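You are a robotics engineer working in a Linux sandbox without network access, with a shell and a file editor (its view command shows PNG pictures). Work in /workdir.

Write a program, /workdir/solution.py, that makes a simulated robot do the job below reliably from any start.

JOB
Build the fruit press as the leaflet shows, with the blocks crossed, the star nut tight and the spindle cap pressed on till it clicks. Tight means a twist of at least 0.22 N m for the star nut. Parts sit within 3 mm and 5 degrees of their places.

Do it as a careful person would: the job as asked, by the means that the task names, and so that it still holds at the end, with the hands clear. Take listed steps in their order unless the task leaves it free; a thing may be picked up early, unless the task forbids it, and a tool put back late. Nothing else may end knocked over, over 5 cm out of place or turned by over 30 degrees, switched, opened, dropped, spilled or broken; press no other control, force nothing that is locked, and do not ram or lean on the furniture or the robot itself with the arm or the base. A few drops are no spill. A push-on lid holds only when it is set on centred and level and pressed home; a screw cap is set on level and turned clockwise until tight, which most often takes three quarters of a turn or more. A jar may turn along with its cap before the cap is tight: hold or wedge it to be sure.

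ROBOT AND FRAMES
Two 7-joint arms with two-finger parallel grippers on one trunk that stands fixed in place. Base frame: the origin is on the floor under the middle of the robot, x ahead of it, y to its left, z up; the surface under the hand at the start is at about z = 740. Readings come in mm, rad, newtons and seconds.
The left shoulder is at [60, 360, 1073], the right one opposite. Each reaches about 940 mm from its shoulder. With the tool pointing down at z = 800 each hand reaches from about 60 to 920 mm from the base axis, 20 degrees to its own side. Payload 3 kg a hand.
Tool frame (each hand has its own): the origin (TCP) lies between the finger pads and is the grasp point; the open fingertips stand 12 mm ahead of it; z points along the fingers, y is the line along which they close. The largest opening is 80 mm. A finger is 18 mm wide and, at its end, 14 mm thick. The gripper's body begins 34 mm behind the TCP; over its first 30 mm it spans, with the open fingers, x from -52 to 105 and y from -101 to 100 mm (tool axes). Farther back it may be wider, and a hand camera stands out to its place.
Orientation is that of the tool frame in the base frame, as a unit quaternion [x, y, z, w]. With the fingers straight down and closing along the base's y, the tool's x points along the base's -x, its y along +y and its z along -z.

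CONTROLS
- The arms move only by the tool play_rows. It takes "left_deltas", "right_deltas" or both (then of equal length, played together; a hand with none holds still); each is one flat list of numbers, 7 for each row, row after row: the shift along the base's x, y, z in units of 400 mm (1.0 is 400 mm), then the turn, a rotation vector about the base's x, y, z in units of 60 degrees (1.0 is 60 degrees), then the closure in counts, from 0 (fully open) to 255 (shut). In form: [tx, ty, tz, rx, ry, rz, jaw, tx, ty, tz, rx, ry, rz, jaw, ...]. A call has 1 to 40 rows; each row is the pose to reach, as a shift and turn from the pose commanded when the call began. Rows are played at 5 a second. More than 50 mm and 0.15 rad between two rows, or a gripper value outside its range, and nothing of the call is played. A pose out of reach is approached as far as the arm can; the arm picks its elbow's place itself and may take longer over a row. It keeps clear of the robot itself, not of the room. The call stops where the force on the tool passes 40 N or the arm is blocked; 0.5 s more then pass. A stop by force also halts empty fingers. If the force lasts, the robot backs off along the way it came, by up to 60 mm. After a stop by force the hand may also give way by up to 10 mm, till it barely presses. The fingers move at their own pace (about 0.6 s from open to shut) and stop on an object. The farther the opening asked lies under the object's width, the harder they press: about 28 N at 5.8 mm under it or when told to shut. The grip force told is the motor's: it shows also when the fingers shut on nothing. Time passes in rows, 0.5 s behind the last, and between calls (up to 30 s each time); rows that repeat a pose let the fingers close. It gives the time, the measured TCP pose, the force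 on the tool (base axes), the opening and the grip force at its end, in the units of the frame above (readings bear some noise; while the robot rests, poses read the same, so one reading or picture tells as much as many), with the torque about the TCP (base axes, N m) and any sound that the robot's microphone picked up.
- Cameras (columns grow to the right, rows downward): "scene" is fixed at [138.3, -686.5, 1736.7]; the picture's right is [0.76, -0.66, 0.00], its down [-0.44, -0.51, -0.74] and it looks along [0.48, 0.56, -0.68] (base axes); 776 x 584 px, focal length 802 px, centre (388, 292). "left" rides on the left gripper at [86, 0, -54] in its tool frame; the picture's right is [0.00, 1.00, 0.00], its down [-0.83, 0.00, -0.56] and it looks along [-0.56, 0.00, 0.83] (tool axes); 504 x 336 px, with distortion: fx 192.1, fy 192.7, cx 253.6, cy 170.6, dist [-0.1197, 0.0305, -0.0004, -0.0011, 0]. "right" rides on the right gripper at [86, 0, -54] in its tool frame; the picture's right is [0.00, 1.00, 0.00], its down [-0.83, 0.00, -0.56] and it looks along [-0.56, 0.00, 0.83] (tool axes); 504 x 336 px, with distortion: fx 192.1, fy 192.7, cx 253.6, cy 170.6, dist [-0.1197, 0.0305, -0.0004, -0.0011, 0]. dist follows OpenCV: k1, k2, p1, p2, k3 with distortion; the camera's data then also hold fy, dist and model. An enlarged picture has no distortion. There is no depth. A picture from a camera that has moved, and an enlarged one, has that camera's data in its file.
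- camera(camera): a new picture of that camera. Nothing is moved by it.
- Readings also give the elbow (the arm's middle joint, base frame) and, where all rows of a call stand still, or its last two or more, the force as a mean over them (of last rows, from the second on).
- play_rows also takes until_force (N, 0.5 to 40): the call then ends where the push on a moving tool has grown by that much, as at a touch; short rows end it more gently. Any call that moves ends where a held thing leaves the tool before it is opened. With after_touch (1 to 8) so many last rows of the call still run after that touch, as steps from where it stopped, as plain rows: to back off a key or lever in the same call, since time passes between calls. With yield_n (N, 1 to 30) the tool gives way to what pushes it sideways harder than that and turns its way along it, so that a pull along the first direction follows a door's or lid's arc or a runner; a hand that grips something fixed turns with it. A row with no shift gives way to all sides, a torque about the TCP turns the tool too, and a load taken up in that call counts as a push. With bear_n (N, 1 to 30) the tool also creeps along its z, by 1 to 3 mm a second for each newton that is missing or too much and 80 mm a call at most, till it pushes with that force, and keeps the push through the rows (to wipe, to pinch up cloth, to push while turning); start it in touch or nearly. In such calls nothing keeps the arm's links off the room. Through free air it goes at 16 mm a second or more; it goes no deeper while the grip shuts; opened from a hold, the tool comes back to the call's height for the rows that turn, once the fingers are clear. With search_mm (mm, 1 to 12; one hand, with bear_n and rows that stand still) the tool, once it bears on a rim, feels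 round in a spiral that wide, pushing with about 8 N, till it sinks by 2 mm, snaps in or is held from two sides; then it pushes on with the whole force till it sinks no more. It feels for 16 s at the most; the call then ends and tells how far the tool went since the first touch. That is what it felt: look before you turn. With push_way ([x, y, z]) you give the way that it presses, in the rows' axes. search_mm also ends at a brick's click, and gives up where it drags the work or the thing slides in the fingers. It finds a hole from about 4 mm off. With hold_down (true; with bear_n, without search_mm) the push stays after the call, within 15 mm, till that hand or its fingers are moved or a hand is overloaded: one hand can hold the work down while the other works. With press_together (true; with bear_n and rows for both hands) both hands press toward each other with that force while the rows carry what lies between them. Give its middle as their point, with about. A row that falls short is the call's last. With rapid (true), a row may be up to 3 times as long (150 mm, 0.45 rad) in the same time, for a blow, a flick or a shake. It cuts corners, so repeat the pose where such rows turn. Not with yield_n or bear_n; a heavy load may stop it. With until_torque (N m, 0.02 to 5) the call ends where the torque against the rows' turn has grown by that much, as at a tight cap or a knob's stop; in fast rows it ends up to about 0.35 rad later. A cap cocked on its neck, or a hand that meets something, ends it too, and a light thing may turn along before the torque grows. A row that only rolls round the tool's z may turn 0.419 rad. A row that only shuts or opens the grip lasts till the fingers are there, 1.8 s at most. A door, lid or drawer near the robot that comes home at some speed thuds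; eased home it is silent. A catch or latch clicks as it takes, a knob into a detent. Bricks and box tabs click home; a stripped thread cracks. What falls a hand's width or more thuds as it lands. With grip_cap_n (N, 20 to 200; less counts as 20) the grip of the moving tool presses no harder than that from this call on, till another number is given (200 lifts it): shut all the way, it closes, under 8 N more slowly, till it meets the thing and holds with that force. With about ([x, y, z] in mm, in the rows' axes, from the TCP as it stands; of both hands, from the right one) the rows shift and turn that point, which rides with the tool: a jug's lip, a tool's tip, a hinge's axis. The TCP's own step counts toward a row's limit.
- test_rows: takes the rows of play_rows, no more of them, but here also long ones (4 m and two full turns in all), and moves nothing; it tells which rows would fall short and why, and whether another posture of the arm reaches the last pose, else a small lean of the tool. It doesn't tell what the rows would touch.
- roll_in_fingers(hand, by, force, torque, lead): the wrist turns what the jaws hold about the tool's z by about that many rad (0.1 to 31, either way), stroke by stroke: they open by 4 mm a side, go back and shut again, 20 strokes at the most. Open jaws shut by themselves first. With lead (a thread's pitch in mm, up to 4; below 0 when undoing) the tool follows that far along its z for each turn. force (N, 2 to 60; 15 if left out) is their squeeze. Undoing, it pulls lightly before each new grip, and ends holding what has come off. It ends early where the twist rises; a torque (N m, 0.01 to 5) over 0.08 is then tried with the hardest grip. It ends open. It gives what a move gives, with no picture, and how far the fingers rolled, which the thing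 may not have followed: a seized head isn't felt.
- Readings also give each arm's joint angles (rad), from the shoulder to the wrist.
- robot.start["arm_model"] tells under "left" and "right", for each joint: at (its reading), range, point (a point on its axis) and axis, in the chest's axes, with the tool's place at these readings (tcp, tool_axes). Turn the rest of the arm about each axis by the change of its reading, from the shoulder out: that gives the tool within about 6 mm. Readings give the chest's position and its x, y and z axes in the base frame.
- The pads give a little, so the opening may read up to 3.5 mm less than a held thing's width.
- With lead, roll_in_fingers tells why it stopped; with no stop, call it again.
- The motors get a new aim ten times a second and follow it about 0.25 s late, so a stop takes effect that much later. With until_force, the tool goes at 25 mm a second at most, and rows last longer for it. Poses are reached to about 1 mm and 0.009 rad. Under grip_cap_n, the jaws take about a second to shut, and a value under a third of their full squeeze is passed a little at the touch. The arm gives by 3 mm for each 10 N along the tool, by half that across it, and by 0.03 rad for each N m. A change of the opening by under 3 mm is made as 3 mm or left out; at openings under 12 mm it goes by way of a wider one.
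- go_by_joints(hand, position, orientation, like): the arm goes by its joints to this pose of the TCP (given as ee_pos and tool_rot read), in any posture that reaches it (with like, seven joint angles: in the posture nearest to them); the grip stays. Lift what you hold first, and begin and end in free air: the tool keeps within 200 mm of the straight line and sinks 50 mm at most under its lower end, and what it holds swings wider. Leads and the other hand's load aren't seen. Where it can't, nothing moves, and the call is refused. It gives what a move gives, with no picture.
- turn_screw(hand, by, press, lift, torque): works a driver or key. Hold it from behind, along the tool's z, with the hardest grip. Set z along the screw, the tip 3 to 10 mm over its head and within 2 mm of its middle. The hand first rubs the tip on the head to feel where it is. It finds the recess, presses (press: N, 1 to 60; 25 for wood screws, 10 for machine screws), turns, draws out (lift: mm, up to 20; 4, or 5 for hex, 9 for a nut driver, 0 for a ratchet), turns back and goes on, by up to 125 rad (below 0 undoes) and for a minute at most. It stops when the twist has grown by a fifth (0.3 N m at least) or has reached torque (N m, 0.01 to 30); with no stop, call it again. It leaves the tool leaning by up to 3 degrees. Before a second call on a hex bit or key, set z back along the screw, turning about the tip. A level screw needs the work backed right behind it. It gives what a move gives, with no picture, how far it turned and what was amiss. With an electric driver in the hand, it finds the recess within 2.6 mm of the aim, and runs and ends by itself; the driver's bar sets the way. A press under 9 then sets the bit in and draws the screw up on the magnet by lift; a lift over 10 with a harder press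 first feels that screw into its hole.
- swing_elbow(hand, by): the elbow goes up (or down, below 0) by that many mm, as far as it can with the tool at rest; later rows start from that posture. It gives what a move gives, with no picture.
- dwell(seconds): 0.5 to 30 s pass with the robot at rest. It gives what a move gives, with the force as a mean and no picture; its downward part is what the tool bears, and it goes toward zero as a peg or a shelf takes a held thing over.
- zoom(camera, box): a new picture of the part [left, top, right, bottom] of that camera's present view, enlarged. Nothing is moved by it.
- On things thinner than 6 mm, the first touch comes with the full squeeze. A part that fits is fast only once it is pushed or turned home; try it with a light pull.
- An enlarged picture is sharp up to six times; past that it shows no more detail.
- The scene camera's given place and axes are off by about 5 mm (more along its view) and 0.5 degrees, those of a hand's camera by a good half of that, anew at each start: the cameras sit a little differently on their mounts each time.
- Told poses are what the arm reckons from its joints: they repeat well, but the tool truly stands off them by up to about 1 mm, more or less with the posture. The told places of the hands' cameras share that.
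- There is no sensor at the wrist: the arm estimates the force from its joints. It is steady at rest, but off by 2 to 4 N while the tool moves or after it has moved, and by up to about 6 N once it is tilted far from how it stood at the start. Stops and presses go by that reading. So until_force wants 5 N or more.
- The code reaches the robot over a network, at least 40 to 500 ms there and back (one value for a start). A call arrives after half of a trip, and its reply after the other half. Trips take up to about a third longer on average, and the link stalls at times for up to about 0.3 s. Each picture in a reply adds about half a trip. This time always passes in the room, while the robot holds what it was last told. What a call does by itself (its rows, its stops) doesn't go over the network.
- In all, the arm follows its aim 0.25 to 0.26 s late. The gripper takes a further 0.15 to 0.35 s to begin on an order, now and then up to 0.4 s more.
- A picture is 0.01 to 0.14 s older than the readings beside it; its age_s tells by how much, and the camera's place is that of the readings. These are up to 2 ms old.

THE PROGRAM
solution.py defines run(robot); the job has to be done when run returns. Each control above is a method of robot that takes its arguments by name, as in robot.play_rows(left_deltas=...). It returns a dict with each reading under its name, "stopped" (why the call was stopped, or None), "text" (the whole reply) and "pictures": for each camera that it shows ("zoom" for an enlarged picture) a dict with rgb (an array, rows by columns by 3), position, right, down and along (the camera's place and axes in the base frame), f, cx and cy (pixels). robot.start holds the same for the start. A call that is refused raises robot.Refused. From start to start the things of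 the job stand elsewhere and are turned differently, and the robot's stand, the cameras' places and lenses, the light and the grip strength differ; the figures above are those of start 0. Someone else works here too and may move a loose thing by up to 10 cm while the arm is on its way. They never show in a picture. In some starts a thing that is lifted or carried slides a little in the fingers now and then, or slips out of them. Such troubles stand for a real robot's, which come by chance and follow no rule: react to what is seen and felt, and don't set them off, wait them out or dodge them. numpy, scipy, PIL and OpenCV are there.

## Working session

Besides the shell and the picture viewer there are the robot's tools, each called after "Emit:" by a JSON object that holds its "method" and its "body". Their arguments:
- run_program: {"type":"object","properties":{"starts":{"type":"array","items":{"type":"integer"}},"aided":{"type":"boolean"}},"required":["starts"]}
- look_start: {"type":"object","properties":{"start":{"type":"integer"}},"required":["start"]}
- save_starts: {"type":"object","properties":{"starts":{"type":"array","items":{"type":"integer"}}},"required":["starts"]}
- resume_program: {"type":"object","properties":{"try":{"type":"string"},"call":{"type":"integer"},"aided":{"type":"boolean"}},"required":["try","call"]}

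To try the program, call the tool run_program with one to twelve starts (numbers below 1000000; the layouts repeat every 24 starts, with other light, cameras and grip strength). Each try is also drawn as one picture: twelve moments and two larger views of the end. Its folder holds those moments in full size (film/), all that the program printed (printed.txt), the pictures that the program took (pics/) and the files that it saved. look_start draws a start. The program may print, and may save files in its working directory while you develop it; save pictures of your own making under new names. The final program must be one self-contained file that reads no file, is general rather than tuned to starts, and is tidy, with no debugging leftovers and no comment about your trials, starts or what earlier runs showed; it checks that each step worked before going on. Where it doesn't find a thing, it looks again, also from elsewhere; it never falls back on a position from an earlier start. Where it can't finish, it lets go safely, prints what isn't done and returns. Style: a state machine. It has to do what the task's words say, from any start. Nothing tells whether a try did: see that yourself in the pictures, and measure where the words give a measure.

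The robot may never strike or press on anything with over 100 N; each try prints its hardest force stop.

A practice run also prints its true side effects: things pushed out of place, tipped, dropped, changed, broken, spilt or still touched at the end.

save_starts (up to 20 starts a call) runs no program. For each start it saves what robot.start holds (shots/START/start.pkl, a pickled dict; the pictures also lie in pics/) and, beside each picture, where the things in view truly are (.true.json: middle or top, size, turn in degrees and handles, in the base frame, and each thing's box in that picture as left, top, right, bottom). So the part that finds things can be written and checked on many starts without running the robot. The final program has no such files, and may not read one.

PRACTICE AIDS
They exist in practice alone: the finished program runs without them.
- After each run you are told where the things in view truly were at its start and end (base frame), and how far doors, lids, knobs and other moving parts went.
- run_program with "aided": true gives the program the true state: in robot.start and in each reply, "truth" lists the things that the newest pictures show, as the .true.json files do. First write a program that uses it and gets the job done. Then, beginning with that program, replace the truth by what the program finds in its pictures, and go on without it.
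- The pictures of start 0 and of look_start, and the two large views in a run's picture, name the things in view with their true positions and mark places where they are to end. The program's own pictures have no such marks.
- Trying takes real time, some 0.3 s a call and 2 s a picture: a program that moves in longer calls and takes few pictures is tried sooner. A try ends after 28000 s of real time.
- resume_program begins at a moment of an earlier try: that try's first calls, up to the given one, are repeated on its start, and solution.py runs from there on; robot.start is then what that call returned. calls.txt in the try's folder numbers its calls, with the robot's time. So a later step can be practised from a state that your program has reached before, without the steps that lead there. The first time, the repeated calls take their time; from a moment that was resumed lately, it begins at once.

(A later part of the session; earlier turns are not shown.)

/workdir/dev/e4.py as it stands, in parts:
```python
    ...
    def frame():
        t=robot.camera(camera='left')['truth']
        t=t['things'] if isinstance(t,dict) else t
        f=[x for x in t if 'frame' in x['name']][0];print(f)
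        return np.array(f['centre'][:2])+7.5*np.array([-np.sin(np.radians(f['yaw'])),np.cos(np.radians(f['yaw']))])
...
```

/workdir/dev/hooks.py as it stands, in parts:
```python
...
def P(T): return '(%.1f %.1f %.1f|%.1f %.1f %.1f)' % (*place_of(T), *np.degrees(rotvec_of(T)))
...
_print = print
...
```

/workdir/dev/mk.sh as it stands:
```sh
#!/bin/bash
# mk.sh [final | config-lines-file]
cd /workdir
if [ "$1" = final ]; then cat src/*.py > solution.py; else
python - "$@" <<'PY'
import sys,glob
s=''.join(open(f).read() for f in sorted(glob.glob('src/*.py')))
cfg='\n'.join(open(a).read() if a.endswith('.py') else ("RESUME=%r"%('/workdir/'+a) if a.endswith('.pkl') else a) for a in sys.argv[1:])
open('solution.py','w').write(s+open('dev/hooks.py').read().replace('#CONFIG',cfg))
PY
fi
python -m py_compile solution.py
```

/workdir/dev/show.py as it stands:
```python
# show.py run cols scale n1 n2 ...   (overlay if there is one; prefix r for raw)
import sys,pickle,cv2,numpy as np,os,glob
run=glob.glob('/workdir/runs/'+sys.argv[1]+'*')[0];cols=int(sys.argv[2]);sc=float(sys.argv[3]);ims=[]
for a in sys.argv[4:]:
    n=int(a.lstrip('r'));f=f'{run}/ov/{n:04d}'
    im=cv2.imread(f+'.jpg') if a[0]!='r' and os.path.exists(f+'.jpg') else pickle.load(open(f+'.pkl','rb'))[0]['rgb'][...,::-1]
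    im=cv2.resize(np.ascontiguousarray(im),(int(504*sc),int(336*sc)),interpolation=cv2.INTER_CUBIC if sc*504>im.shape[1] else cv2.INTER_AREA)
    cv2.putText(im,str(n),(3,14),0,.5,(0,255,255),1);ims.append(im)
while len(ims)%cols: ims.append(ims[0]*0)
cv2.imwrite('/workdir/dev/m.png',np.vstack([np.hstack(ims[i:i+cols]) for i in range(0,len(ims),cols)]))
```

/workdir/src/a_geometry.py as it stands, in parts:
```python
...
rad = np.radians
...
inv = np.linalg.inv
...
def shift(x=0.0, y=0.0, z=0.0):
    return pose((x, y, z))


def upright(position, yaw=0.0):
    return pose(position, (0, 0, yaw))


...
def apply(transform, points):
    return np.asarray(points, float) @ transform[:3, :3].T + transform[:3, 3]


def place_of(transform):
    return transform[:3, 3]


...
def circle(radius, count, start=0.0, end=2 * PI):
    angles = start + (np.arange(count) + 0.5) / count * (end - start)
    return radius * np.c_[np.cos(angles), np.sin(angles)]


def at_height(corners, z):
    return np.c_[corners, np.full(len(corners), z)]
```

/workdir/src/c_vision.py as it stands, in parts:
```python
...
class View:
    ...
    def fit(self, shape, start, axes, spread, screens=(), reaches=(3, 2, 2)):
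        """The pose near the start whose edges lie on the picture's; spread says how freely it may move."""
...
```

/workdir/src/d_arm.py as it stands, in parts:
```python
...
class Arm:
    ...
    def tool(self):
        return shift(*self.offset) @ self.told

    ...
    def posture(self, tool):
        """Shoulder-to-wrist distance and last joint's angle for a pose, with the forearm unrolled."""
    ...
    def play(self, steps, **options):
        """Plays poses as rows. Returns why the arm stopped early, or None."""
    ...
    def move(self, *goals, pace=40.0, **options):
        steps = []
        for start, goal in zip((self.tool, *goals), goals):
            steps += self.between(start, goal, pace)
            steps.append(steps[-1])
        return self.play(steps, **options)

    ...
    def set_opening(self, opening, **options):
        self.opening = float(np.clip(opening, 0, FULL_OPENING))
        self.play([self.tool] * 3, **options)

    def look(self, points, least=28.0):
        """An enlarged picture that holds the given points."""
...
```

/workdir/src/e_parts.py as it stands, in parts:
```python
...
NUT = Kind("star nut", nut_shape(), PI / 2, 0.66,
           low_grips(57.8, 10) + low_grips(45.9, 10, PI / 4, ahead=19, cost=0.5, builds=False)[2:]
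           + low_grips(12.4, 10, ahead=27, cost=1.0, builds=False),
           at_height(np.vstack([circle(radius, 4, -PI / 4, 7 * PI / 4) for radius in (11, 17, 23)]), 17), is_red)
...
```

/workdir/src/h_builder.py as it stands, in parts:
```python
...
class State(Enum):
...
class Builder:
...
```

View /workdir/runs/017_start5/film.png

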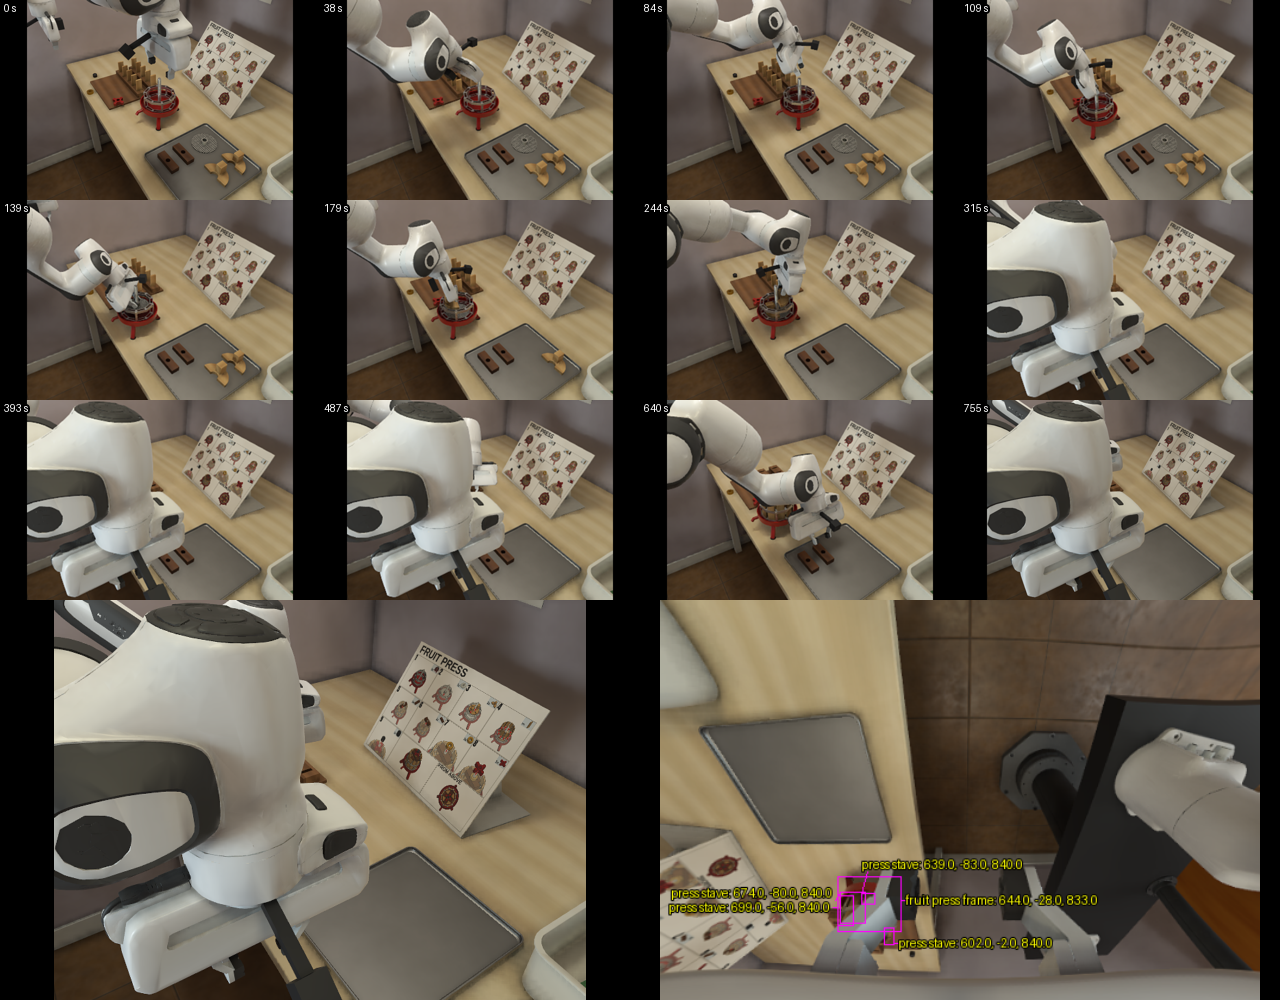

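```bash
cd /workdir; awk '/== PICK .*block/{p=1} p' runs/017_start5/log.txt | cut -c1-190 | grep -v "^  #.*rows [0-9]*  ->" | head -150; ls runs/017_start5/st | tail -8
```

```text
== PICK #344 t637 cpu135 block right grip 0 (706.5 -262.2 742.0|-0.0 -0.0 92.4) -> (-0.0 -0.0 109.5|0.0 0.0 -90.0) cost 1.1
    fit #346 block 0.98 (706.0 -263.8 746.1|-0.0 0.0 92.4)
    fit #346 block 0.98 (706.0 -263.8 746.1|-0.0 0.0 92.4)
    fit #346 block 0.98 (706.0 -263.8 746.1|-0.0 0.0 92.4)
    fit #346 block 0.98 (706.0 -263.8 746.1|-0.0 0.0 92.4)
    fit #348 block 0.99 (705.9 -263.9 745.8|-0.0 0.0 92.4)
  #349 t647 r rows 6 {'until_force': 8} -> [705.1, -253.7, 766.3] F[-0.6, -0.7, 0.0] T[-0.11, -0.16, -0.18] w37.4 g0 E[ 333 -266 1226]  
    fit #350 block 0.98 (705.9 -263.7 745.8|-0.0 0.0 92.3)
== INSERT #352 t650 cpu140
    fit #354 block 0.84 (648.7 -29.5 948.3|-0.2 -0.2 169.1) d [-0.1  0.1  0.1] [-0.  -0.   0.1]
    fit #354 block 0.86 (648.7 -29.5 948.3|-0.1 -0.4 169.1) d [-0.1  0.1  0.1] [-0.1 -0.   0.1]
    fit #354 frame 0.89 (650.3 -27.2 740.4|-0.0 0.0 -101.0)
    fit #354 frame 0.85 (650.3 -27.2 740.5|-0.0 0.0 -101.1)
    fit #354 frame 0.84 (650.3 -27.2 740.4|-0.0 0.0 -100.9)
    fit #354 frame 0.86 (650.3 -27.3 740.4|-0.0 0.0 -101.0)
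    fit #356 block 0.87 (651.0 -27.1 929.9|-0.5 -0.1 169.4) d [-0.  -0.   0.2] [0.  0.3 0. ]
    fit #356 block 0.88 (651.0 -27.1 930.0|-0.5 0.0 169.4) d [-0.  -0.   0.2] [0.1 0.3 0. ]
    fit #356 frame 0.96 (650.3 -27.3 740.6|-0.0 0.0 -101.0)
  #358 t660 r rows 9 {'until_force': 9} -> [638.5, -26.6, 942.7] F[0.0, 3.0, -1.7] T[-0.35, 0.07, -0.29] w29.6 g26 E[ 235 -266 1332]  
  #359 t665 r rows 20 {'until_force': 9} -> [638.0, -26.3, 872.1] F[-1.3, -0.5, 2.6] T[-0.11, -0.06, -0.11] w29.6 g26 E[ 260 -245 1304] row 20 (right hand): the force on the tool changed by 
== VERIFY #360 t666 cpu141
    fit #362 frame 0.97 (650.5 -27.0 741.0|-0.0 0.0 -101.0)
    fit #362 block 0.87 (649.4 -26.7 850.9|0.0 -0.0 168.9)
== CHOOSE #362 t668 cpu141
== PICK #362 t668 cpu141 block right grip 0 (641.9 -264.7 742.0|0.0 -0.0 92.2) -> (0.0 -0.0 127.5|-0.0 0.0 180.0) cost 0.3
    fit #365 block 0.99 (641.1 -266.4 745.7|-0.0 0.0 92.4)
    fit #365 block 0.99 (641.1 -266.4 745.7|-0.0 0.0 92.4)
    fit #365 block 0.99 (641.1 -266.4 745.7|-0.0 0.0 92.4)
    fit #365 block 0.99 (641.1 -266.4 745.7|-0.0 0.0 92.4)
    fit #367 block 0.98 (641.2 -266.4 745.7|-0.0 0.0 92.3)
  #368 t681 r rows 6 {'until_force': 8} -> [640.1, -256.2, 766.1] F[-1.0, -0.1, 1.1] T[-0.04, -0.15, -0.23] w37.4 g0 E[ 307 -267 1265]  
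    fit #369 block 0.99 (640.9 -266.3 745.9|-0.0 0.0 92.4)
== INSERT #371 t684 cpu146
    fit #373 block 0.89 (651.1 -27.6 949.7|-0.2 -0.5 79.0) d [ 0.   0.  -0.2] [ 0.  -0.1 -0.1]
    fit #373 block 0.90 (651.1 -27.6 949.7|-0.1 -0.5 79.0) d [ 0.   0.  -0.2] [ 0.1 -0.2 -0. ]
    fit #373 frame 0.97 (650.7 -27.0 740.5|-0.0 0.0 -101.0)
    fit #373 frame 0.95 (650.7 -27.0 740.4|-0.0 0.0 -100.9)
    fit #373 frame 0.91 (650.7 -27.1 740.4|-0.0 0.0 -101.1)
    fit #373 frame 0.95 (650.8 -27.0 740.5|-0.0 0.0 -101.1)
    fit #375 block 0.90 (650.3 -27.0 929.1|0.2 -0.2 79.0) d [-0.  -0.  -0.1] [ 0.1  0.  -0.1]
    fit #375 block 0.89 (650.3 -27.0 929.1|0.3 -0.1 78.9) d [-0.  -0.  -0.1] [ 0.2  0.  -0.1]
    fit #375 frame 0.95 (650.6 -27.2 740.6|-0.0 0.0 -101.0)
  #376 t693 r rows 9 {'until_force': 9} -> [652.5, -17.2, 942.2] F[-1.3, 0.1, 0.4] T[-0.11, -0.02, -0.15] w29.6 g26 E[ 289 -199 1242]  
  #377 t696 r rows 16 {'until_force': 9} -> [652.9, -16.8, 890.2] F[-2.2, 0.0, 1.1] T[0.0, -0.15, -0.2] w29.6 g26 E[ 295 -191 1225] row 16 (right hand): the force on the tool changed by as m
== VERIFY #378 t698 cpu147
    fit #380 frame 0.97 (650.9 -27.2 740.8|-0.0 0.0 -101.0)
    fit #380 block 0.86 (651.2 -26.3 868.9|0.0 0.0 78.9)
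== CHOOSE #380 t700 cpu148
== PICK #381 t704 cpu148 washer left grip 2 (551.3 282.6 742.0|-0.0 -0.0 -0.0) -> (0.0 0.0 145.5|-0.0 -0.0 150.0) cost 0.0
    fit #383 washer 0.95 (552.1 283.1 740.5|0.0 -0.0 -0.0)
    fit #383 washer 0.95 (552.1 283.1 740.5|0.0 -0.0 -0.0)
    fit #383 washer 0.47 (555.0 283.3 745.3|-0.0 -0.0 0.0)
    fit #383 washer 0.96 (552.1 283.1 740.6|0.0 -0.0 0.0)
    fit #385 washer 0.99 (552.3 283.0 741.1|0.0 -0.0 0.0)
  #386 t712 l rows 5 {'until_force': 8} -> [552.4, 283.3, 756.7] F[2.3, 2.1, -0.7] T[-0.36, 0.25, -0.01] w44.5 g0 E[ 285  310 1305]  
    fit #387 washer 0.98 (552.3 283.3 741.2|0.0 -0.0 0.0)
== INSERT #389 t715 cpu149
    fit #391 washer 0.95 (651.1 -28.0 948.1|0.3 -0.3 48.8) d [-0.1  0.  -0. ] [-0.1 -0.1  0. ]
    fit #391 washer 0.96 (651.1 -28.0 948.1|0.3 -0.3 48.8) d [-0.1  0.  -0. ] [-0.1 -0.1  0. ]
    fit #391 frame 0.87 (649.5 -29.6 739.8|-0.0 0.0 -101.1)
    fit #391 frame 0.90 (649.5 -29.6 739.8|-0.0 0.0 -101.2)
    fit #391 frame 0.87 (649.5 -29.6 739.8|-0.0 0.0 -101.0)
    fit #391 frame 0.86 (649.5 -29.6 739.8|-0.0 0.0 -101.1)
    fit #393 washer 0.95 (650.1 -29.5 929.3|0.0 0.1 48.8) d [-0.1 -0.  -0.1] [-0.  -0.1  0. ]
    fit #393 washer 0.95 (650.1 -29.5 929.3|-0.0 0.1 48.8) d [-0.1 -0.  -0.1] [-0.  -0.1  0. ]
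    fit #393 frame 0.95 (649.8 -29.4 740.0|-0.0 0.0 -101.1)
  #394 t724 l rows 10 {'until_force': 9} -> [649.1, -29.0, 937.5] F[2.6, 0.8, -1.6] T[-0.14, 0.28, 0.25] w30.3 g26 E[ 263  217 1285]  
  #395 t726 l rows 11 {'until_force': 9} -> [649.8, -28.9, 902.8] F[1.1, 1.7, 5.4] T[0.01, 0.32, 0.2] w30.3 g26 E[ 272  211 1272]  
== VERIFY #396 t728 cpu150
    fit #398 frame 0.96 (649.9 -29.4 740.0|-0.0 0.0 -101.1)
    fit #398 washer 0.93 (649.8 -29.3 886.8|0.0 0.0 48.9)
== CHOOSE #398 t730 cpu150
== PICK #398 t730 cpu150 star nut left grip 1 (632.8 128.0 750.0|-0.0 -0.0 29.0) -> (-0.0 0.0 155.5|-0.0 -0.0 90.0) cost 0.3
    fit #401 star 0.63 (630.6 125.5 749.8|0.0 -0.0 28.2)
    fit #401 star 0.55 (631.8 123.5 747.1|-0.0 0.0 29.1)
    fit #401 star 0.63 (630.6 125.5 749.8|0.0 -0.0 28.2)
    fit #401 star 0.66 (630.8 124.8 749.1|-0.0 0.0 29.6)
    fit #403 star 0.53 (630.7 125.3 750.5|-0.0 0.0 29.2)
  #404 t746 l rows 6 {'until_force': 8} -> [631.1, 125.3, 764.5] F[0.2, -0.3, 0.4] T[-0.04, 0.08, 0.26] w67.3 g0 E[ 302  250 1263]  
    fit #405 star 0.65 (630.9 124.6 750.4|-0.0 0.0 29.1)
== INSERT #407 t750 cpu159
    fit #409 star 0.74 (649.9 -29.6 948.1|-0.2 -0.1 -10.8) d [-0.2 -0.6 -0.3] [-0.1 -0.1  0.2]
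    fit #409 star 0.72 (649.8 -29.7 947.7|0.6 -0.0 -10.7) d [-0.2 -0.6 -0.6] [0.7 0.1 0.3]
    fit #409 frame 0.90 (649.9 -29.1 740.1|-0.0 0.0 -101.1)
    fit #409 frame 0.88 (649.9 -29.1 740.1|-0.0 0.0 -100.9)
    fit #409 frame 0.88 (649.9 -29.0 740.1|-0.0 0.0 -101.2)
    fit #409 frame 0.82 (649.9 -29.0 740.2|-0.0 0.0 -101.7)
    fit #411 star 0.71 (650.1 -29.7 929.4|-0.3 -0.2 -11.1) d [-0.2 -0.6 -0.3] [-0.2 -0.1 -0.1]
    fit #411 star 0.67 (650.0 -29.7 929.0|0.5 0.0 -11.1) d [-0.3 -0.7 -0.7] [ 0.6  0.1 -0.1]
    fit #411 frame 0.93 (649.9 -29.1 740.2|-0.0 0.0 -101.0)
== TIGHTEN #411 t755 cpu160
0381_pick.pkl
0389_insert.pkl
0396_verify.pkl
0398_choose.pkl
0398_pick.pkl
0407_insert.pkl
0411_tighten.pkl
lens.pkl
```

```bash
cd /workdir; python dev/show.py 017_start5 2 1.3 r401 401 r405 405 r411 411
```

```text
(no output)
```

View /workdir/dev/m.png

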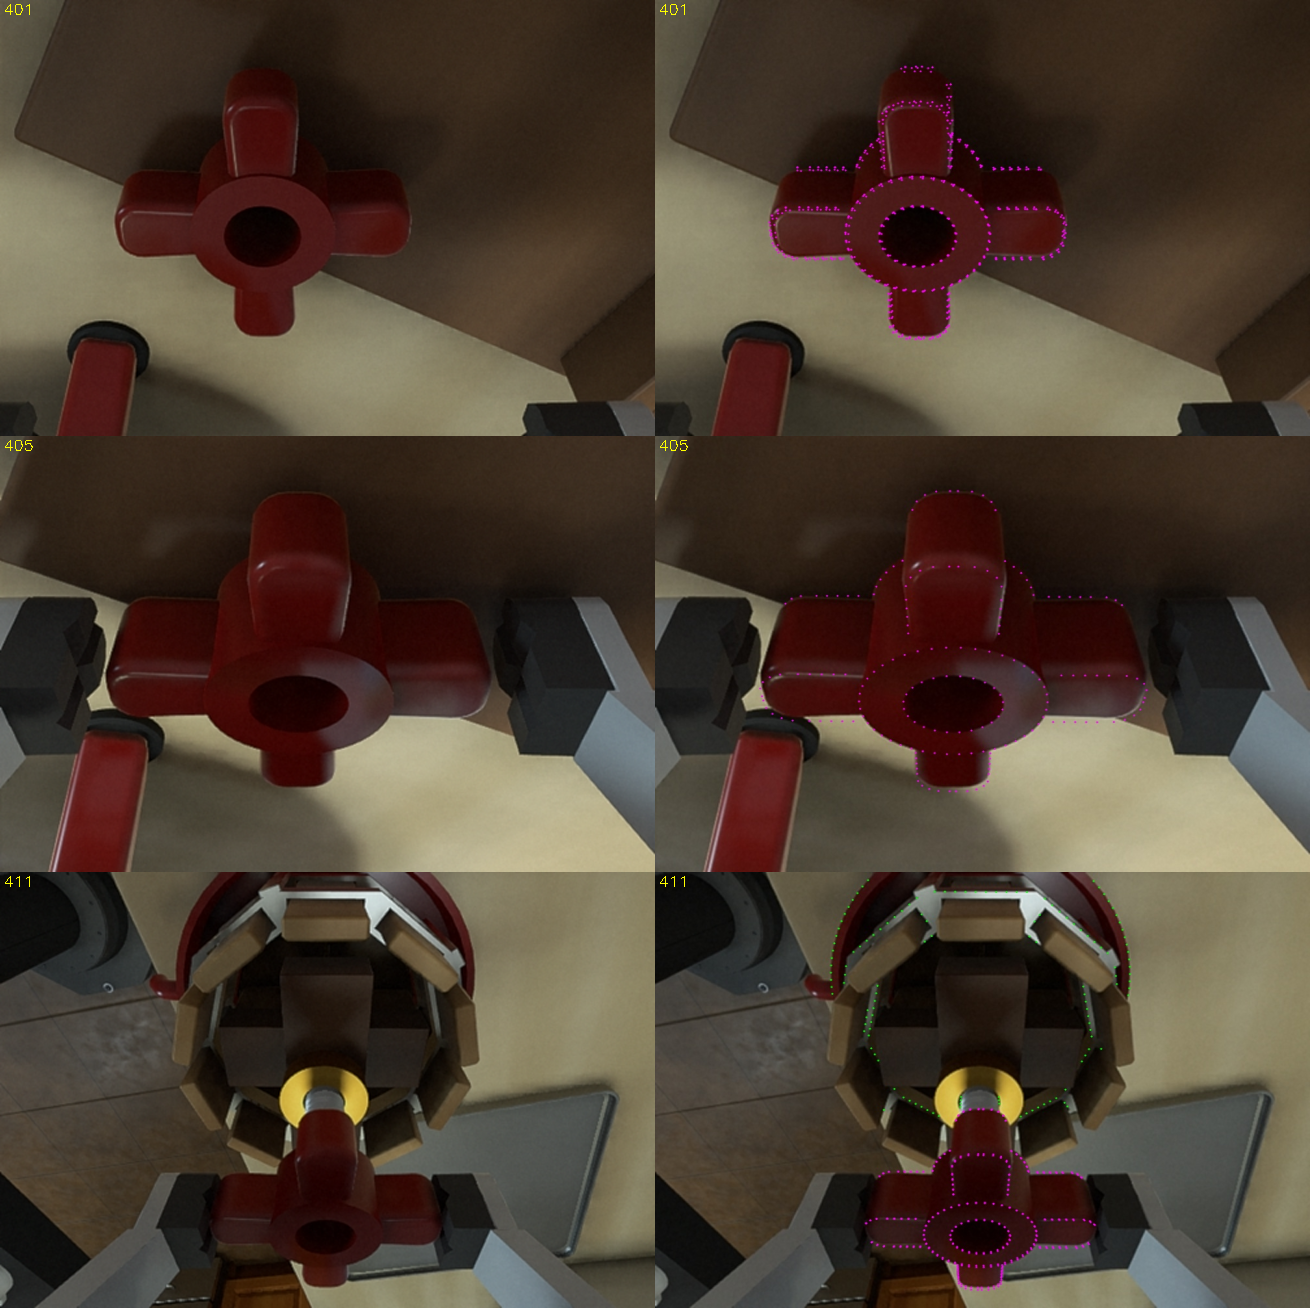

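```bash
cd /workdir; cat > dev/c2.py <<'E'
def exp(self):
    job=self.job;arm=job.arm;b=self.bench
    def nut(): return inv(b.frame.pose)@arm.tool@self.held
    def shot(): 
        v=arm.look(apply(b.frame.pose,at_height(circle(40,8),170)))
    _print('start',P(nut()),arm.posture(arm.tool))
    s=arm.move(shift(z=-38)@arm.tool,pace=1.0,until_force=6)
    _print('touch',P(nut()),arm.force,s); shot()
    ax=shift(*place_of(b.frame.pose))
    for k in range(1):
        for i in range(4):
            st=[ax@upright((0,0,0),-rad(7.5)*(j+1))@inv(ax)@arm.tool for j in range(6)]
            s=arm.play(st,bear_n=6,until_torque=0.3)
            _print('turn',P(nut()),arm.force,arm.torque,s,arm.posture(arm.tool)); 
        _print(arm.reply['text'])
        shot()
    return State.DONE
Builder.tighten=exp
E
dev/mk.sh runs/017_start5/st/0411_tighten.pkl dev/c2.py
```

```text
(no output)
```

Emit:
{"method": "resume_program", "body": {"try": "017_start5", "call": 411}}

```text
start 5: the program ran to its end; ended at 769 s after 7 calls; force stops 0; side effects: press nut is still touched; picture: runs/018_start5/film.png
truly, at the start (base frame, mm): fruit press frame middle [745.0, -32.0, 833.0], turned -94.0 degrees; press stave middle [820.0, 340.0, 790.0], turned 0.0 degrees; press stave middle [820.0, 290.0, 790.0], turned 0.0 degrees; press stave middle [820.0, 240.0, 790.0], turned 0.0 degrees; press stave middle [820.0, 190.0, 790.0], turned 0.0 degrees; press stave middle [820.0, 140.0, 790.0], turned 0.0 degrees; press stave middle [745.0, 340.0, 790.0], turned 0.0 degrees; press stave middle [745.0, 290.0, 790.0], turned 0.0 degrees; press stave middle [745.0, 240.0, 790.0], turned 0.0 degrees; press stave middle [745.0, 190.0, 790.0], turned 0.0 degrees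; press stave middle [745.0, 140.0, 790.0], turned 0.0 degrees; drain plate middle [805.0, -261.0, 753.0], turned -88.0 degrees; half plate middle [840.0, -387.0, 767.0], turned -88.0 degrees; press block middle [705.0, -265.0, 753.0], turned -88.0 degrees; half plate middle [760.0, -390.0, 767.0], turned -88.0 degrees; press block middle [640.0, -268.0, 753.0], turned -88.0 degrees
truly, at the end (base frame, mm): fruit press frame middle [644.0, -28.0, 833.0], turned -101.0 degrees; press stave middle [691.0, 9.0, 840.0], turned -47.0 degrees; press stave middle [595.0, -36.0, 840.0], turned 97.0 degrees; press stave middle [699.0, -56.0, 840.0], turned -119.0 degrees; press stave middle [639.0, -83.0, 840.0], turned -11.0 degrees; press stave middle [602.0, -2.0, 840.0], turned 61.0 degrees; press stave middle [706.0, -22.0, 840.0], turned -83.0 degrees; press stave middle [609.0, -67.0, 840.0], turned -47.0 degrees; press stave middle [661.0, 26.0, 840.0], turned -11.0 degrees; press stave middle [626.0, 21.0, 840.0], turned 25.0 degrees; press stave middle [674.0, -80.0, 840.0], turned 25.0 degrees; drain plate middle [651.0, -28.0, 809.0], turned -69.0 degrees; half plate middle [674.0, -34.0, 827.0], turned -101.0 degrees; press block middle [650.0, -29.0, 859.0], turned -11.0 degrees; half plate middle [627.0, -24.0, 827.0], turned 79.0 degrees; press block middle [651.0, -28.0, 877.0], turned -101.0 degrees
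start (-0.1 0.4 189.4|-0.0 -0.1 90.1) (np.float64(623.8754020003832), np.float64(-1.1748669527262945))
touch (0.3 0.0 167.1|-0.0 -0.1 90.0) [ 0.7  1.  -0.1] stopped in row 24 (left hand): the force on the tool changed by as much as was asked; the commanded pose now lies on the row's line, as far along as the tool got
turn (0.5 -0.3 167.1|-0.2 -0.1 44.8) [-2.1  0.2  4.4] [ 0.01 -0.01  0.28] None (np.float64(621.4033518947318), np.float64(-1.9649732384790486))
turn (0.1 -0.3 167.0|-0.1 -0.1 -0.1) [-2.8  0.9  5.3] [-0.07 -0.13  0.26] None (np.float64(620.9034607684774), np.float64(-2.748373328756969))
turn (-0.1 -0.1 166.8|0.3 -0.2 -45.1) [ 2.8 -1.2  3.5] [-0.1   0.35  0.09] None (np.float64(619.5366382003949), np.float64(-3.535752187437434))
turn (-0.5 0.1 165.6|0.3 0.1 -84.1) [ 1.3 -0.1 -0.4] [-0.14 -0.25  0.13] it fell short (np.float64(619.5767155899367), np.float64(2.066568473542665))
t: 768.7
left_ee_pos: [650.0, -28.1, 920.2]
left_tool_rot: [-0.676, 0.737, -0.003, 0.0]
left_contact_force: [1.3, -0.1, -0.4]
left_ft_torque: [-0.14, -0.25, 0.13]
left_grip_width: 57.8
left_grip_force: 25.8
left_joint angles: [-0.283, 1.299, 1.421, 1.456, -1.283, 1.454, -3.663]
left_elbow: [378.0, 368.0, 1146.1]
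left hand out of reach, approached as far as the arm can: row 6 (row 6: joint 7 at its end (1 is at the shoulder); short by 0.0 mm and 0.105 rad)
right_ee_pos: [430.2, -460.7, 1059.7]
right_tool_rot: [-0.707, 0.708, -0.002, 0.0]
right_contact_force: [-1.0, 1.8, 1.6]
right_ft_torque: [-0.17, -0.1, -0.06]
right_grip_width: 37.4
right_grip_force: 0.0
right_joint angles: [0.213, -0.552, -0.45, 2.592, -0.267, 1.066, -1.614]
right_elbow: [-32.0, -417.0, 1381.0]
left joints allow a turn about the tool's z of: [0.0, -5.76]
chest position: [-0.0, 0.1, 1073.0]
chest axes: [[1.0, 0.0003, 0.0], [-0.0003, 1.0, 0.0001], [0.0, -0.0001, 1.0]]
built 16 calls 418 t 768.7
```

```bash
cd /workdir; cat > dev/c2.py <<'E'
def exp(self):
    job=self.job;arm=job.arm;b=self.bench
    def nut(): return inv(b.frame.pose)@arm.tool@self.held
    def shot(): 
        v=arm.look(apply(b.frame.pose,at_height(circle(40,8),170)))
        g=arm.tool@self.held
        v.fit(NUT.shape,g,shift(*place_of(g)),(1,1,3,.01,.01,.1))
    s=arm.move(shift(z=-38)@arm.tool,pace=1.0,until_force=6)
    _print('touch',P(nut()),arm.force); shot()
    ax=shift(*place_of(b.frame.pose))
    def turn(a,n,**k):
        return arm.play([ax@upright((0,0,0),rad(a)*min(j+1,n)/n)@inv(ax)@arm.tool for j in range(n+2)],**k)
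    for k in range(9):
        arm.set_opening(72); turn(90,6); 
        if k: turn(90,6)
        arm.set_opening(0); _print('grip',P(nut()),arm.force,arm.torque,arm.width)
        for i in range(2 if k else 1):
            s=turn(-90,12,bear_n=6,until_torque=0.6)
            _print('turn',P(nut()),arm.force,arm.torque,s,arm.posture(arm.tool)[1].round(2)); 
            if s: break
        shot()
        if s: break
    _print(arm.reply['text'])
    return State.DONE
Builder.tighten=exp
E
dev/mk.sh runs/017_start5/st/0411_tighten.pkl dev/c2.py
```

```text
(no output)
```

Emit:
{"method": "resume_program", "body": {"try": "017_start5", "call": 411}}

```text
start 5: the program ran to its end; ended at 871 s after 55 calls; force stops 1, the hardest at 40 N; side effects: press base is still touched; press nut is still touched; picture: runs/019_start5/film.png
truly, at the start (base frame, mm): fruit press frame middle [745.0, -32.0, 833.0], turned -94.0 degrees; press stave middle [820.0, 340.0, 790.0], turned 0.0 degrees; press stave middle [820.0, 290.0, 790.0], turned 0.0 degrees; press stave middle [820.0, 240.0, 790.0], turned 0.0 degrees; press stave middle [820.0, 190.0, 790.0], turned 0.0 degrees; press stave middle [820.0, 140.0, 790.0], turned 0.0 degrees; press stave middle [745.0, 340.0, 790.0], turned 0.0 degrees; press stave middle [745.0, 290.0, 790.0], turned 0.0 degrees; press stave middle [745.0, 240.0, 790.0], turned 0.0 degrees; press stave middle [745.0, 190.0, 790.0], turned 0.0 degrees; press stave middle [745.0, 140.0, 790.0], turned 0.0 degrees; drain plate middle [805.0, -261.0, 753.0], turned -88.0 degrees; half plate middle [840.0, -387.0, 767.0], turned -88.0 degrees; press block middle [705.0, -265.0, 753.0], turned -88.0 degrees; half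 plate middle [760.0, -390.0, 767.0], turned -88.0 degrees; press block middle [640.0, -268.0, 753.0], turned -88.0 degrees
truly, at the end (base frame, mm): fruit press frame middle [644.0, -28.0, 833.0], turned -101.0 degrees; press stave middle [691.0, 9.0, 840.0], turned -47.0 degrees; press stave middle [595.0, -36.0, 840.0], turned 97.0 degrees; press stave middle [699.0, -56.0, 840.0], turned -119.0 degrees; press stave middle [639.0, -83.0, 840.0], turned -11.0 degrees; press stave middle [602.0, -2.0, 840.0], turned 61.0 degrees; press stave middle [706.0, -22.0, 840.0], turned -83.0 degrees; press stave middle [609.0, -67.0, 840.0], turned -47.0 degrees; press stave middle [661.0, 26.0, 840.0], turned -11.0 degrees; press stave middle [626.0, 21.0, 840.0], turned 25.0 degrees; press stave middle [674.0, -80.0, 840.0], turned 25.0 degrees; half plate middle [674.0, -34.0, 827.0], turned -101.0 degrees; press block middle [649.0, -29.0, 859.0], turned 10.0 degrees; half plate middle [627.0, -24.0, 827.0], turned 79.0 degrees; press block middle [650.0, -30.0, 877.0], turned -25.0 degrees; thrust collar middle [650.0, -30.0, 891.0], turned 94.0 degrees
 4.7] [-0.06  0.56  0.04] None -1.18
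grip (1.3 0.0 157.1|0.1 -0.1 -90.0) [-1.8  1.5  0.5] [ 0.06 -0.02  0.08] 57.8
turn (0.3 -1.0 156.5|-0.1 0.4 179.9) [-2.4  0.9  6.1] [0.   0.11 0.16] None 0.39
turn (-0.5 -0.0 156.1|-0.0 0.0 89.6) [-2.7  1.   6.7] [-0.12  0.11 -0.02] None -1.18
grip (0.3 0.1 152.0|0.1 0.1 -90.0) [ 3.7 -2.1 -0.4] [-0.07 -0.03 -0.03] 57.8
turn (0.3 -0.0 151.5|0.4 0.2 -179.9) [1.4 1.6 5.6] [-0.05  0.23 -0.02] None 0.39
turn (0.2 -0.2 150.9|-0.2 -0.1 90.0) [ 2.8 -0.2  5.2] [-0.25  0.22  0.1 ] None -1.18
grip (0.4 0.0 146.7|0.3 0.1 -90.0) [ 4.6 -2.  -1.3] [-0.17  0.18  0.09] 57.8
turn (0.2 -0.3 146.2|0.4 0.2 -179.8) [2.5 0.8 5.9] [-0.19  0.17 -0.01] None 0.4
turn (0.1 -0.1 145.7|-0.3 -0.0 90.1) [ 3.4 -1.9  4.9] [-0.02  0.25  0.01] None -1.18
grip (0.4 -0.3 139.5|-0.1 -0.2 -90.3) [-0.9 -0.1 -1.8] [-0.07  0.05  0.13] 37.1
turn (0.3 -0.6 137.2|0.2 0.5 -179.7) [-5.6  4.9  6.4] [-0.06  0.26  0.04] None 0.4
turn (-0.3 0.2 136.8|-0.0 -0.3 90.0) [-3.6  0.1  5. ] [-0.02  0.13  0.16] None -1.18
grip (-1.3 -0.1 136.6|0.3 -0.1 -89.6) [-1.4  2.8  9.3] [ 0.21  0.03 -0.04] 34.7
turn (-0.4 1.3 136.7|-0.2 0.9 -179.9) [2.6 0.9 3.6] [0.09 0.32 0.2 ] None 0.39
turn (1.6 0.1 136.7|-0.0 -0.4 90.0) [-2.4  6.4  9.9] [-0.52  0.44 -0.03] None -1.18
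grip (-0.1 3.3 136.6|0.4 0.2 -169.7) [-3.3  4.6  1.5] [-0.27 -0.18 -0.06] 35.0
turn (2.0 3.1 136.5|-0.4 -0.5 156.0) [-0.4  3.5  4.1] [-0.27  0.96 -0.29] stopped in row 6 (left hand): the torque grew by the amount asked; the commanded pose is now the measured one -0.02
t: 870.4
left_ee_pos: [652.6, -31.2, 891.4]
left_tool_rot: [0.299, 0.954, -0.003, 0.002]
left_contact_force: [-0.4, 3.5, 4.1]
left_ft_torque: [-0.27, 0.96, -0.29]
left_grip_width: 34.7
left_grip_force: 26.3
left_joint angles: [0.466, 0.696, 0.143, 1.527, -0.11, 0.92, 0.037]
left_elbow: [292.0, 229.9, 1262.9]
right_ee_pos: [429.8, -461.1, 1060.1]
right_tool_rot: [-0.707, 0.708, -0.003, 0.0]
right_contact_force: [-0.1, 1.3, 0.7]
right_ft_torque: [-0.17, 0.1, -0.17]
right_grip_width: 37.4
right_grip_force: 0.0
right_joint angles: [0.213, -0.553, -0.45, 2.594, -0.267, 1.066, -1.616]
right_elbow: [-32.9, -417.0, 1381.0]
left joints allow a turn about the tool's z of: [4.014, -2.443]
chest position: [0.1, 0.2, 1073.0]
chest axes: [[1.0, 0.0, -0.0001], [0.0, 1.0, -0.0001], [0.0001, 0.0001, 1.0]]
stops so far: 1, the hardest at 40 N
stopped in row 6 (left hand): the torque grew by the amount asked; the commanded pose is now the measured one
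built 16 calls 466 t 870.4
```

```bash
cd /workdir; cut -c1-200 runs/019_start5/log.txt | head -48; python dev/show.py 019_start5 3 0.85 $(ls runs/019_start5/ov/*.jpg | head -9 | sed 's/.*\/0*//;s/.jpg//')
```

```text
== TIGHTEN #411 t0 cpu0
  #412 t761 l rows 40 {'until_force': 6} -> [649.9, -29.5, 922.0] F[1.4, 2.0, -0.4] T[-0.32, 0.32, 0.0] w57.8 g27 E[ 278  227 1277] row 24 (left hand): the force on the tool changed by as muc 
    fit #413 star 0.63 (649.9 -30.1 907.1|-0.3 0.2 -11.0)
  #414 t762 l rows 3  -> [649.9, -29.4, 922.0] F[1.9, 2.0, -0.3] T[-0.31, 0.31, -0.01] w71.7 g0 E[ 278  227 1277]  
  #415 t764 l rows 8  -> [650.6, -28.6, 922.2] F[-0.2, -0.1, -1.2] T[0.01, 0.02, 0.03] w71.7 g0 E[ 262  202 1276]  
  #416 t766 l rows 3  -> [650.6, -29.1, 922.2] F[-0.8, -1.7, -1.1] T[-0.14, 0.15, 0.06] w57.8 g26 E[ 262  202 1275]  
  #417 t770 l rows 14 {'bear_n': 6, 'until_torque': 0.6} -> [649.9, -29.5, 922.1] F[2.2, -2.0, 5.5] T[0.08, 0.47, 0.0] w57.8 g26 E[ 281  232 1276]  
    fit #418 star 0.51 (650.1 -30.2 906.9|0.2 -0.5 -10.9)
  #419 t772 l rows 3  -> [649.9, -29.6, 922.1] F[2.5, -0.3, -1.0] T[0.02, 0.38, 0.01] w71.7 g0 E[ 281  232 1276]  
  #420 t774 l rows 8  -> [650.4, -27.1, 917.4] F[1.3, 1.3, -0.2] T[-0.29, 0.09, 0.08] w71.7 g0 E[ 265  206 1276]  
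  #421 t776 l rows 8  -> [647.7, -28.6, 917.0] F[1.7, -1.9, 1.8] T[0.22, 0.22, 0.04] w71.7 g0 E[ 243  176 1271]  
  #422 t777 l rows 3  -> [650.0, -28.1, 916.9] F[4.5, -0.8, 0.9] T[-0.14, -0.11, -0.08] w57.8 g25 E[ 245  176 1269]  
  #423 t781 l rows 14 {'bear_n': 6, 'until_torque': 0.6} -> [650.5, -29.0, 916.6] F[6.0, -0.4, 6.8] T[-0.06, 0.32, 0.1] w57.8 g26 E[ 266  206 1275]  
  #424 t784 l rows 14 {'bear_n': 6, 'until_torque': 0.6} -> [649.7, -29.3, 915.9] F[7.5, -1.5, 4.7] T[-0.06, 0.56, 0.04] w57.8 g26 E[ 286  237 1274]  
    fit #425 star 0.09 (649.4 -30.3 901.4|-0.7 0.4 -11.2)
  #426 t786 l rows 3  -> [649.7, -29.3, 915.9] F[1.8, 0.6, -1.0] T[-0.17, 0.32, 0.03] w71.7 g0 E[ 286  237 1274]  
  #427 t788 l rows 8  -> [648.6, -28.8, 911.9] F[0.1, 0.4, -0.6] T[-0.13, 0.01, -0.01] w71.7 g0 E[ 269  209 1274]  
  #428 t790 l rows 8  -> [650.1, -29.8, 911.6] F[2.6, 0.5, -2.1] T[-0.13, 0.18, 0.01] w71.7 g0 E[ 249  178 1268]  
  #429 t792 l rows 3  -> [649.7, -29.7, 911.7] F[-1.8, 1.5, 0.5] T[0.06, -0.02, 0.08] w57.8 g26 E[ 249  178 1268]  
  #430 t795 l rows 14 {'bear_n': 6, 'until_torque': 0.6} -> [649.0, -28.6, 911.1] F[-2.4, 0.9, 6.1] T[0.0, 0.11, 0.16] w57.8 g26 E[ 270  210 1273]  
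  #431 t799 l rows 14 {'bear_n': 6, 'until_torque': 0.6} -> [650.0, -28.1, 910.7] F[-2.7, 1.0, 6.7] T[-0.12, 0.11, -0.02] w57.8 g26 E[ 290  240 1271]  
    fit #432 star 0.13 (650.0 -28.0 896.4|0.1 0.3 -11.6)
  #433 t801 l rows 3  -> [650.0, -28.1, 910.7] F[0.2, 0.9, -0.1] T[-0.15, 0.03, -0.02] w71.7 g0 E[ 290  240 1271]  
  #434 t803 l rows 8  -> [649.5, -28.1, 906.8] F[2.6, 1.2, 0.5] T[-0.3, 0.25, -0.07] w71.7 g0 E[ 273  212 1272]  
  #435 t805 l rows 8  -> [649.1, -28.6, 906.4] F[0.7, -0.1, -1.7] T[-0.16, 0.1, 0.05] w71.7 g0 E[ 253  184 1269]  
  #436 t807 l rows 3  -> [649.9, -28.8, 906.6] F[3.7, -2.1, -0.4] T[-0.07, -0.03, -0.03] w57.8 g26 E[ 253  184 1268]  
  #437 t810 l rows 14 {'bear_n': 6, 'until_torque': 0.6} -> [649.9, -28.8, 906.1] F[1.4, 1.6, 5.6] T[-0.05, 0.23, -0.02] w57.8 g26 E[ 275  215 1272]  
  #438 t814 l rows 14 {'bear_n': 6, 'until_torque': 0.6} -> [649.7, -28.8, 905.5] F[2.8, -0.2, 5.2] T[-0.25, 0.22, 0.1] w57.8 g26 E[ 295  245 1268]  
    fit #439 star 0.23 (649.7 -29.5 890.7|-0.2 -0.0 -11.3)
  #440 t816 l rows 3  -> [649.7, -28.8, 905.5] F[1.3, 0.8, -0.9] T[-0.29, 0.1, 0.09] w71.7 g0 E[ 295  245 1268]  
  #441 t818 l rows 8  -> [649.6, -28.3, 901.5] F[1.8, 0.8, -0.4] T[-0.23, 0.03, 0.13] w71.7 g0 E[ 276  216 1271]  
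  #442 t820 l rows 8  -> [649.2, -29.0, 901.6] F[1.5, 0.7, -0.5] T[-0.41, 0.22, -0.05] w71.7 g0 E[ 257  187 1268]  
  #443 t822 l rows 3  -> [649.8, -29.0, 901.6] F[4.6, -2.0, -1.3] T[-0.17, 0.18, 0.09] w57.8 g26 E[ 257  187 1268]  
  #444 t826 l rows 14 {'bear_n': 6, 'until_torque': 0.6} -> [649.6, -28.7, 901.1] F[2.5, 0.8, 5.9] T[-0.19, 0.17, -0.01] w57.8 g26 E[ 278  218 1270]  
  #445 t829 l rows 14 {'bear_n': 6, 'until_torque': 0.6} -> [649.8, -28.8, 900.6] F[3.4, -1.9, 4.9] T[-0.02, 0.25, 0.01] w57.8 g26 E[ 299  249 1265]  
    fit #446 star 0.16 (649.8 -28.8 885.7|-0.5 0.1 -11.1)
  #447 t831 l rows 3  -> [649.8, -28.8, 900.5] F[0.7, 0.0, -0.9] T[-0.1, 0.11, 0.0] w71.7 g0 E[ 299  249 1265]  
  #448 t833 l rows 8  -> [649.1, -28.9, 896.4] F[0.7, -1.3, -1.8] T[0.05, 0.0, -0.04] w71.7 g0 E[ 280  219 1269]  
  #449 t835 l rows 8  -> [650.6, -29.8, 895.9] F[-0.9, 0.2, -1.1] T[-0.14, 0.05, 0.1] w71.7 g0 E[ 262  189 1264]  
  #450 t837 l rows 3  -> [649.7, -29.1, 894.5] F[-0.9, -0.1, -1.8] T[-0.07, 0.05, 0.13] w37.1 g26 E[ 262  189 1264]  
  #451 t840 l rows 14 {'bear_n': 6, 'until_torque': 0.6} -> [649.3, -29.0, 892.2] F[-5.6, 4.9, 6.4] T[-0.06, 0.26, 0.04] w34.7 g26 E[ 282  220 1267]  
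  #452 t843 l rows 14 {'bear_n': 6, 'until_torque': 0.6} -> [650.2, -28.6, 891.8] F[-3.6, 0.1, 5.0] T[-0.02, 0.13, 0.16] w34.7 g26 E[ 304  252 1262]  
    fit #453 star 0.20 (650.7 -27.7 877.8|-0.4 -0.2 -10.3)
  #454 t846 l rows 3  -> [650.2, -28.6, 891.7] F[0.6, -0.5, -1.2] T[-0.08, 0.13, 0.03] w71.7 g0 E[ 304  252 1262]  
  #455 t848 l rows 8  -> [650.5, -29.0, 891.5] F[1.4, 1.0, 7.3] T[-0.14, -0.03, 0.2] w71.7 g0 E[ 284  220 1265]  
  #456 t850 l rows 8  -> [650.2, -27.2, 891.4] F[0.8, 2.1, 6.8] T[-0.19, 0.07, 0.24] w71.7 g0 E[ 264  191 1264]  
  #457 t852 l rows 3  -> [650.1, -27.6, 891.5] F[-1.4, 2.8, 9.3] T[0.21, 0.03, -0.04] w34.7 g25 E[ 263  191 1265]  
  #458 t856 l rows 14 {'bear_n': 6, 'until_torque': 0.6} -> [651.2, -28.9, 891.6] F[2.6, 0.9, 3.6] T[0.09, 0.32, 0.2] w34.7 g26 E[ 284  221 1266]  
```

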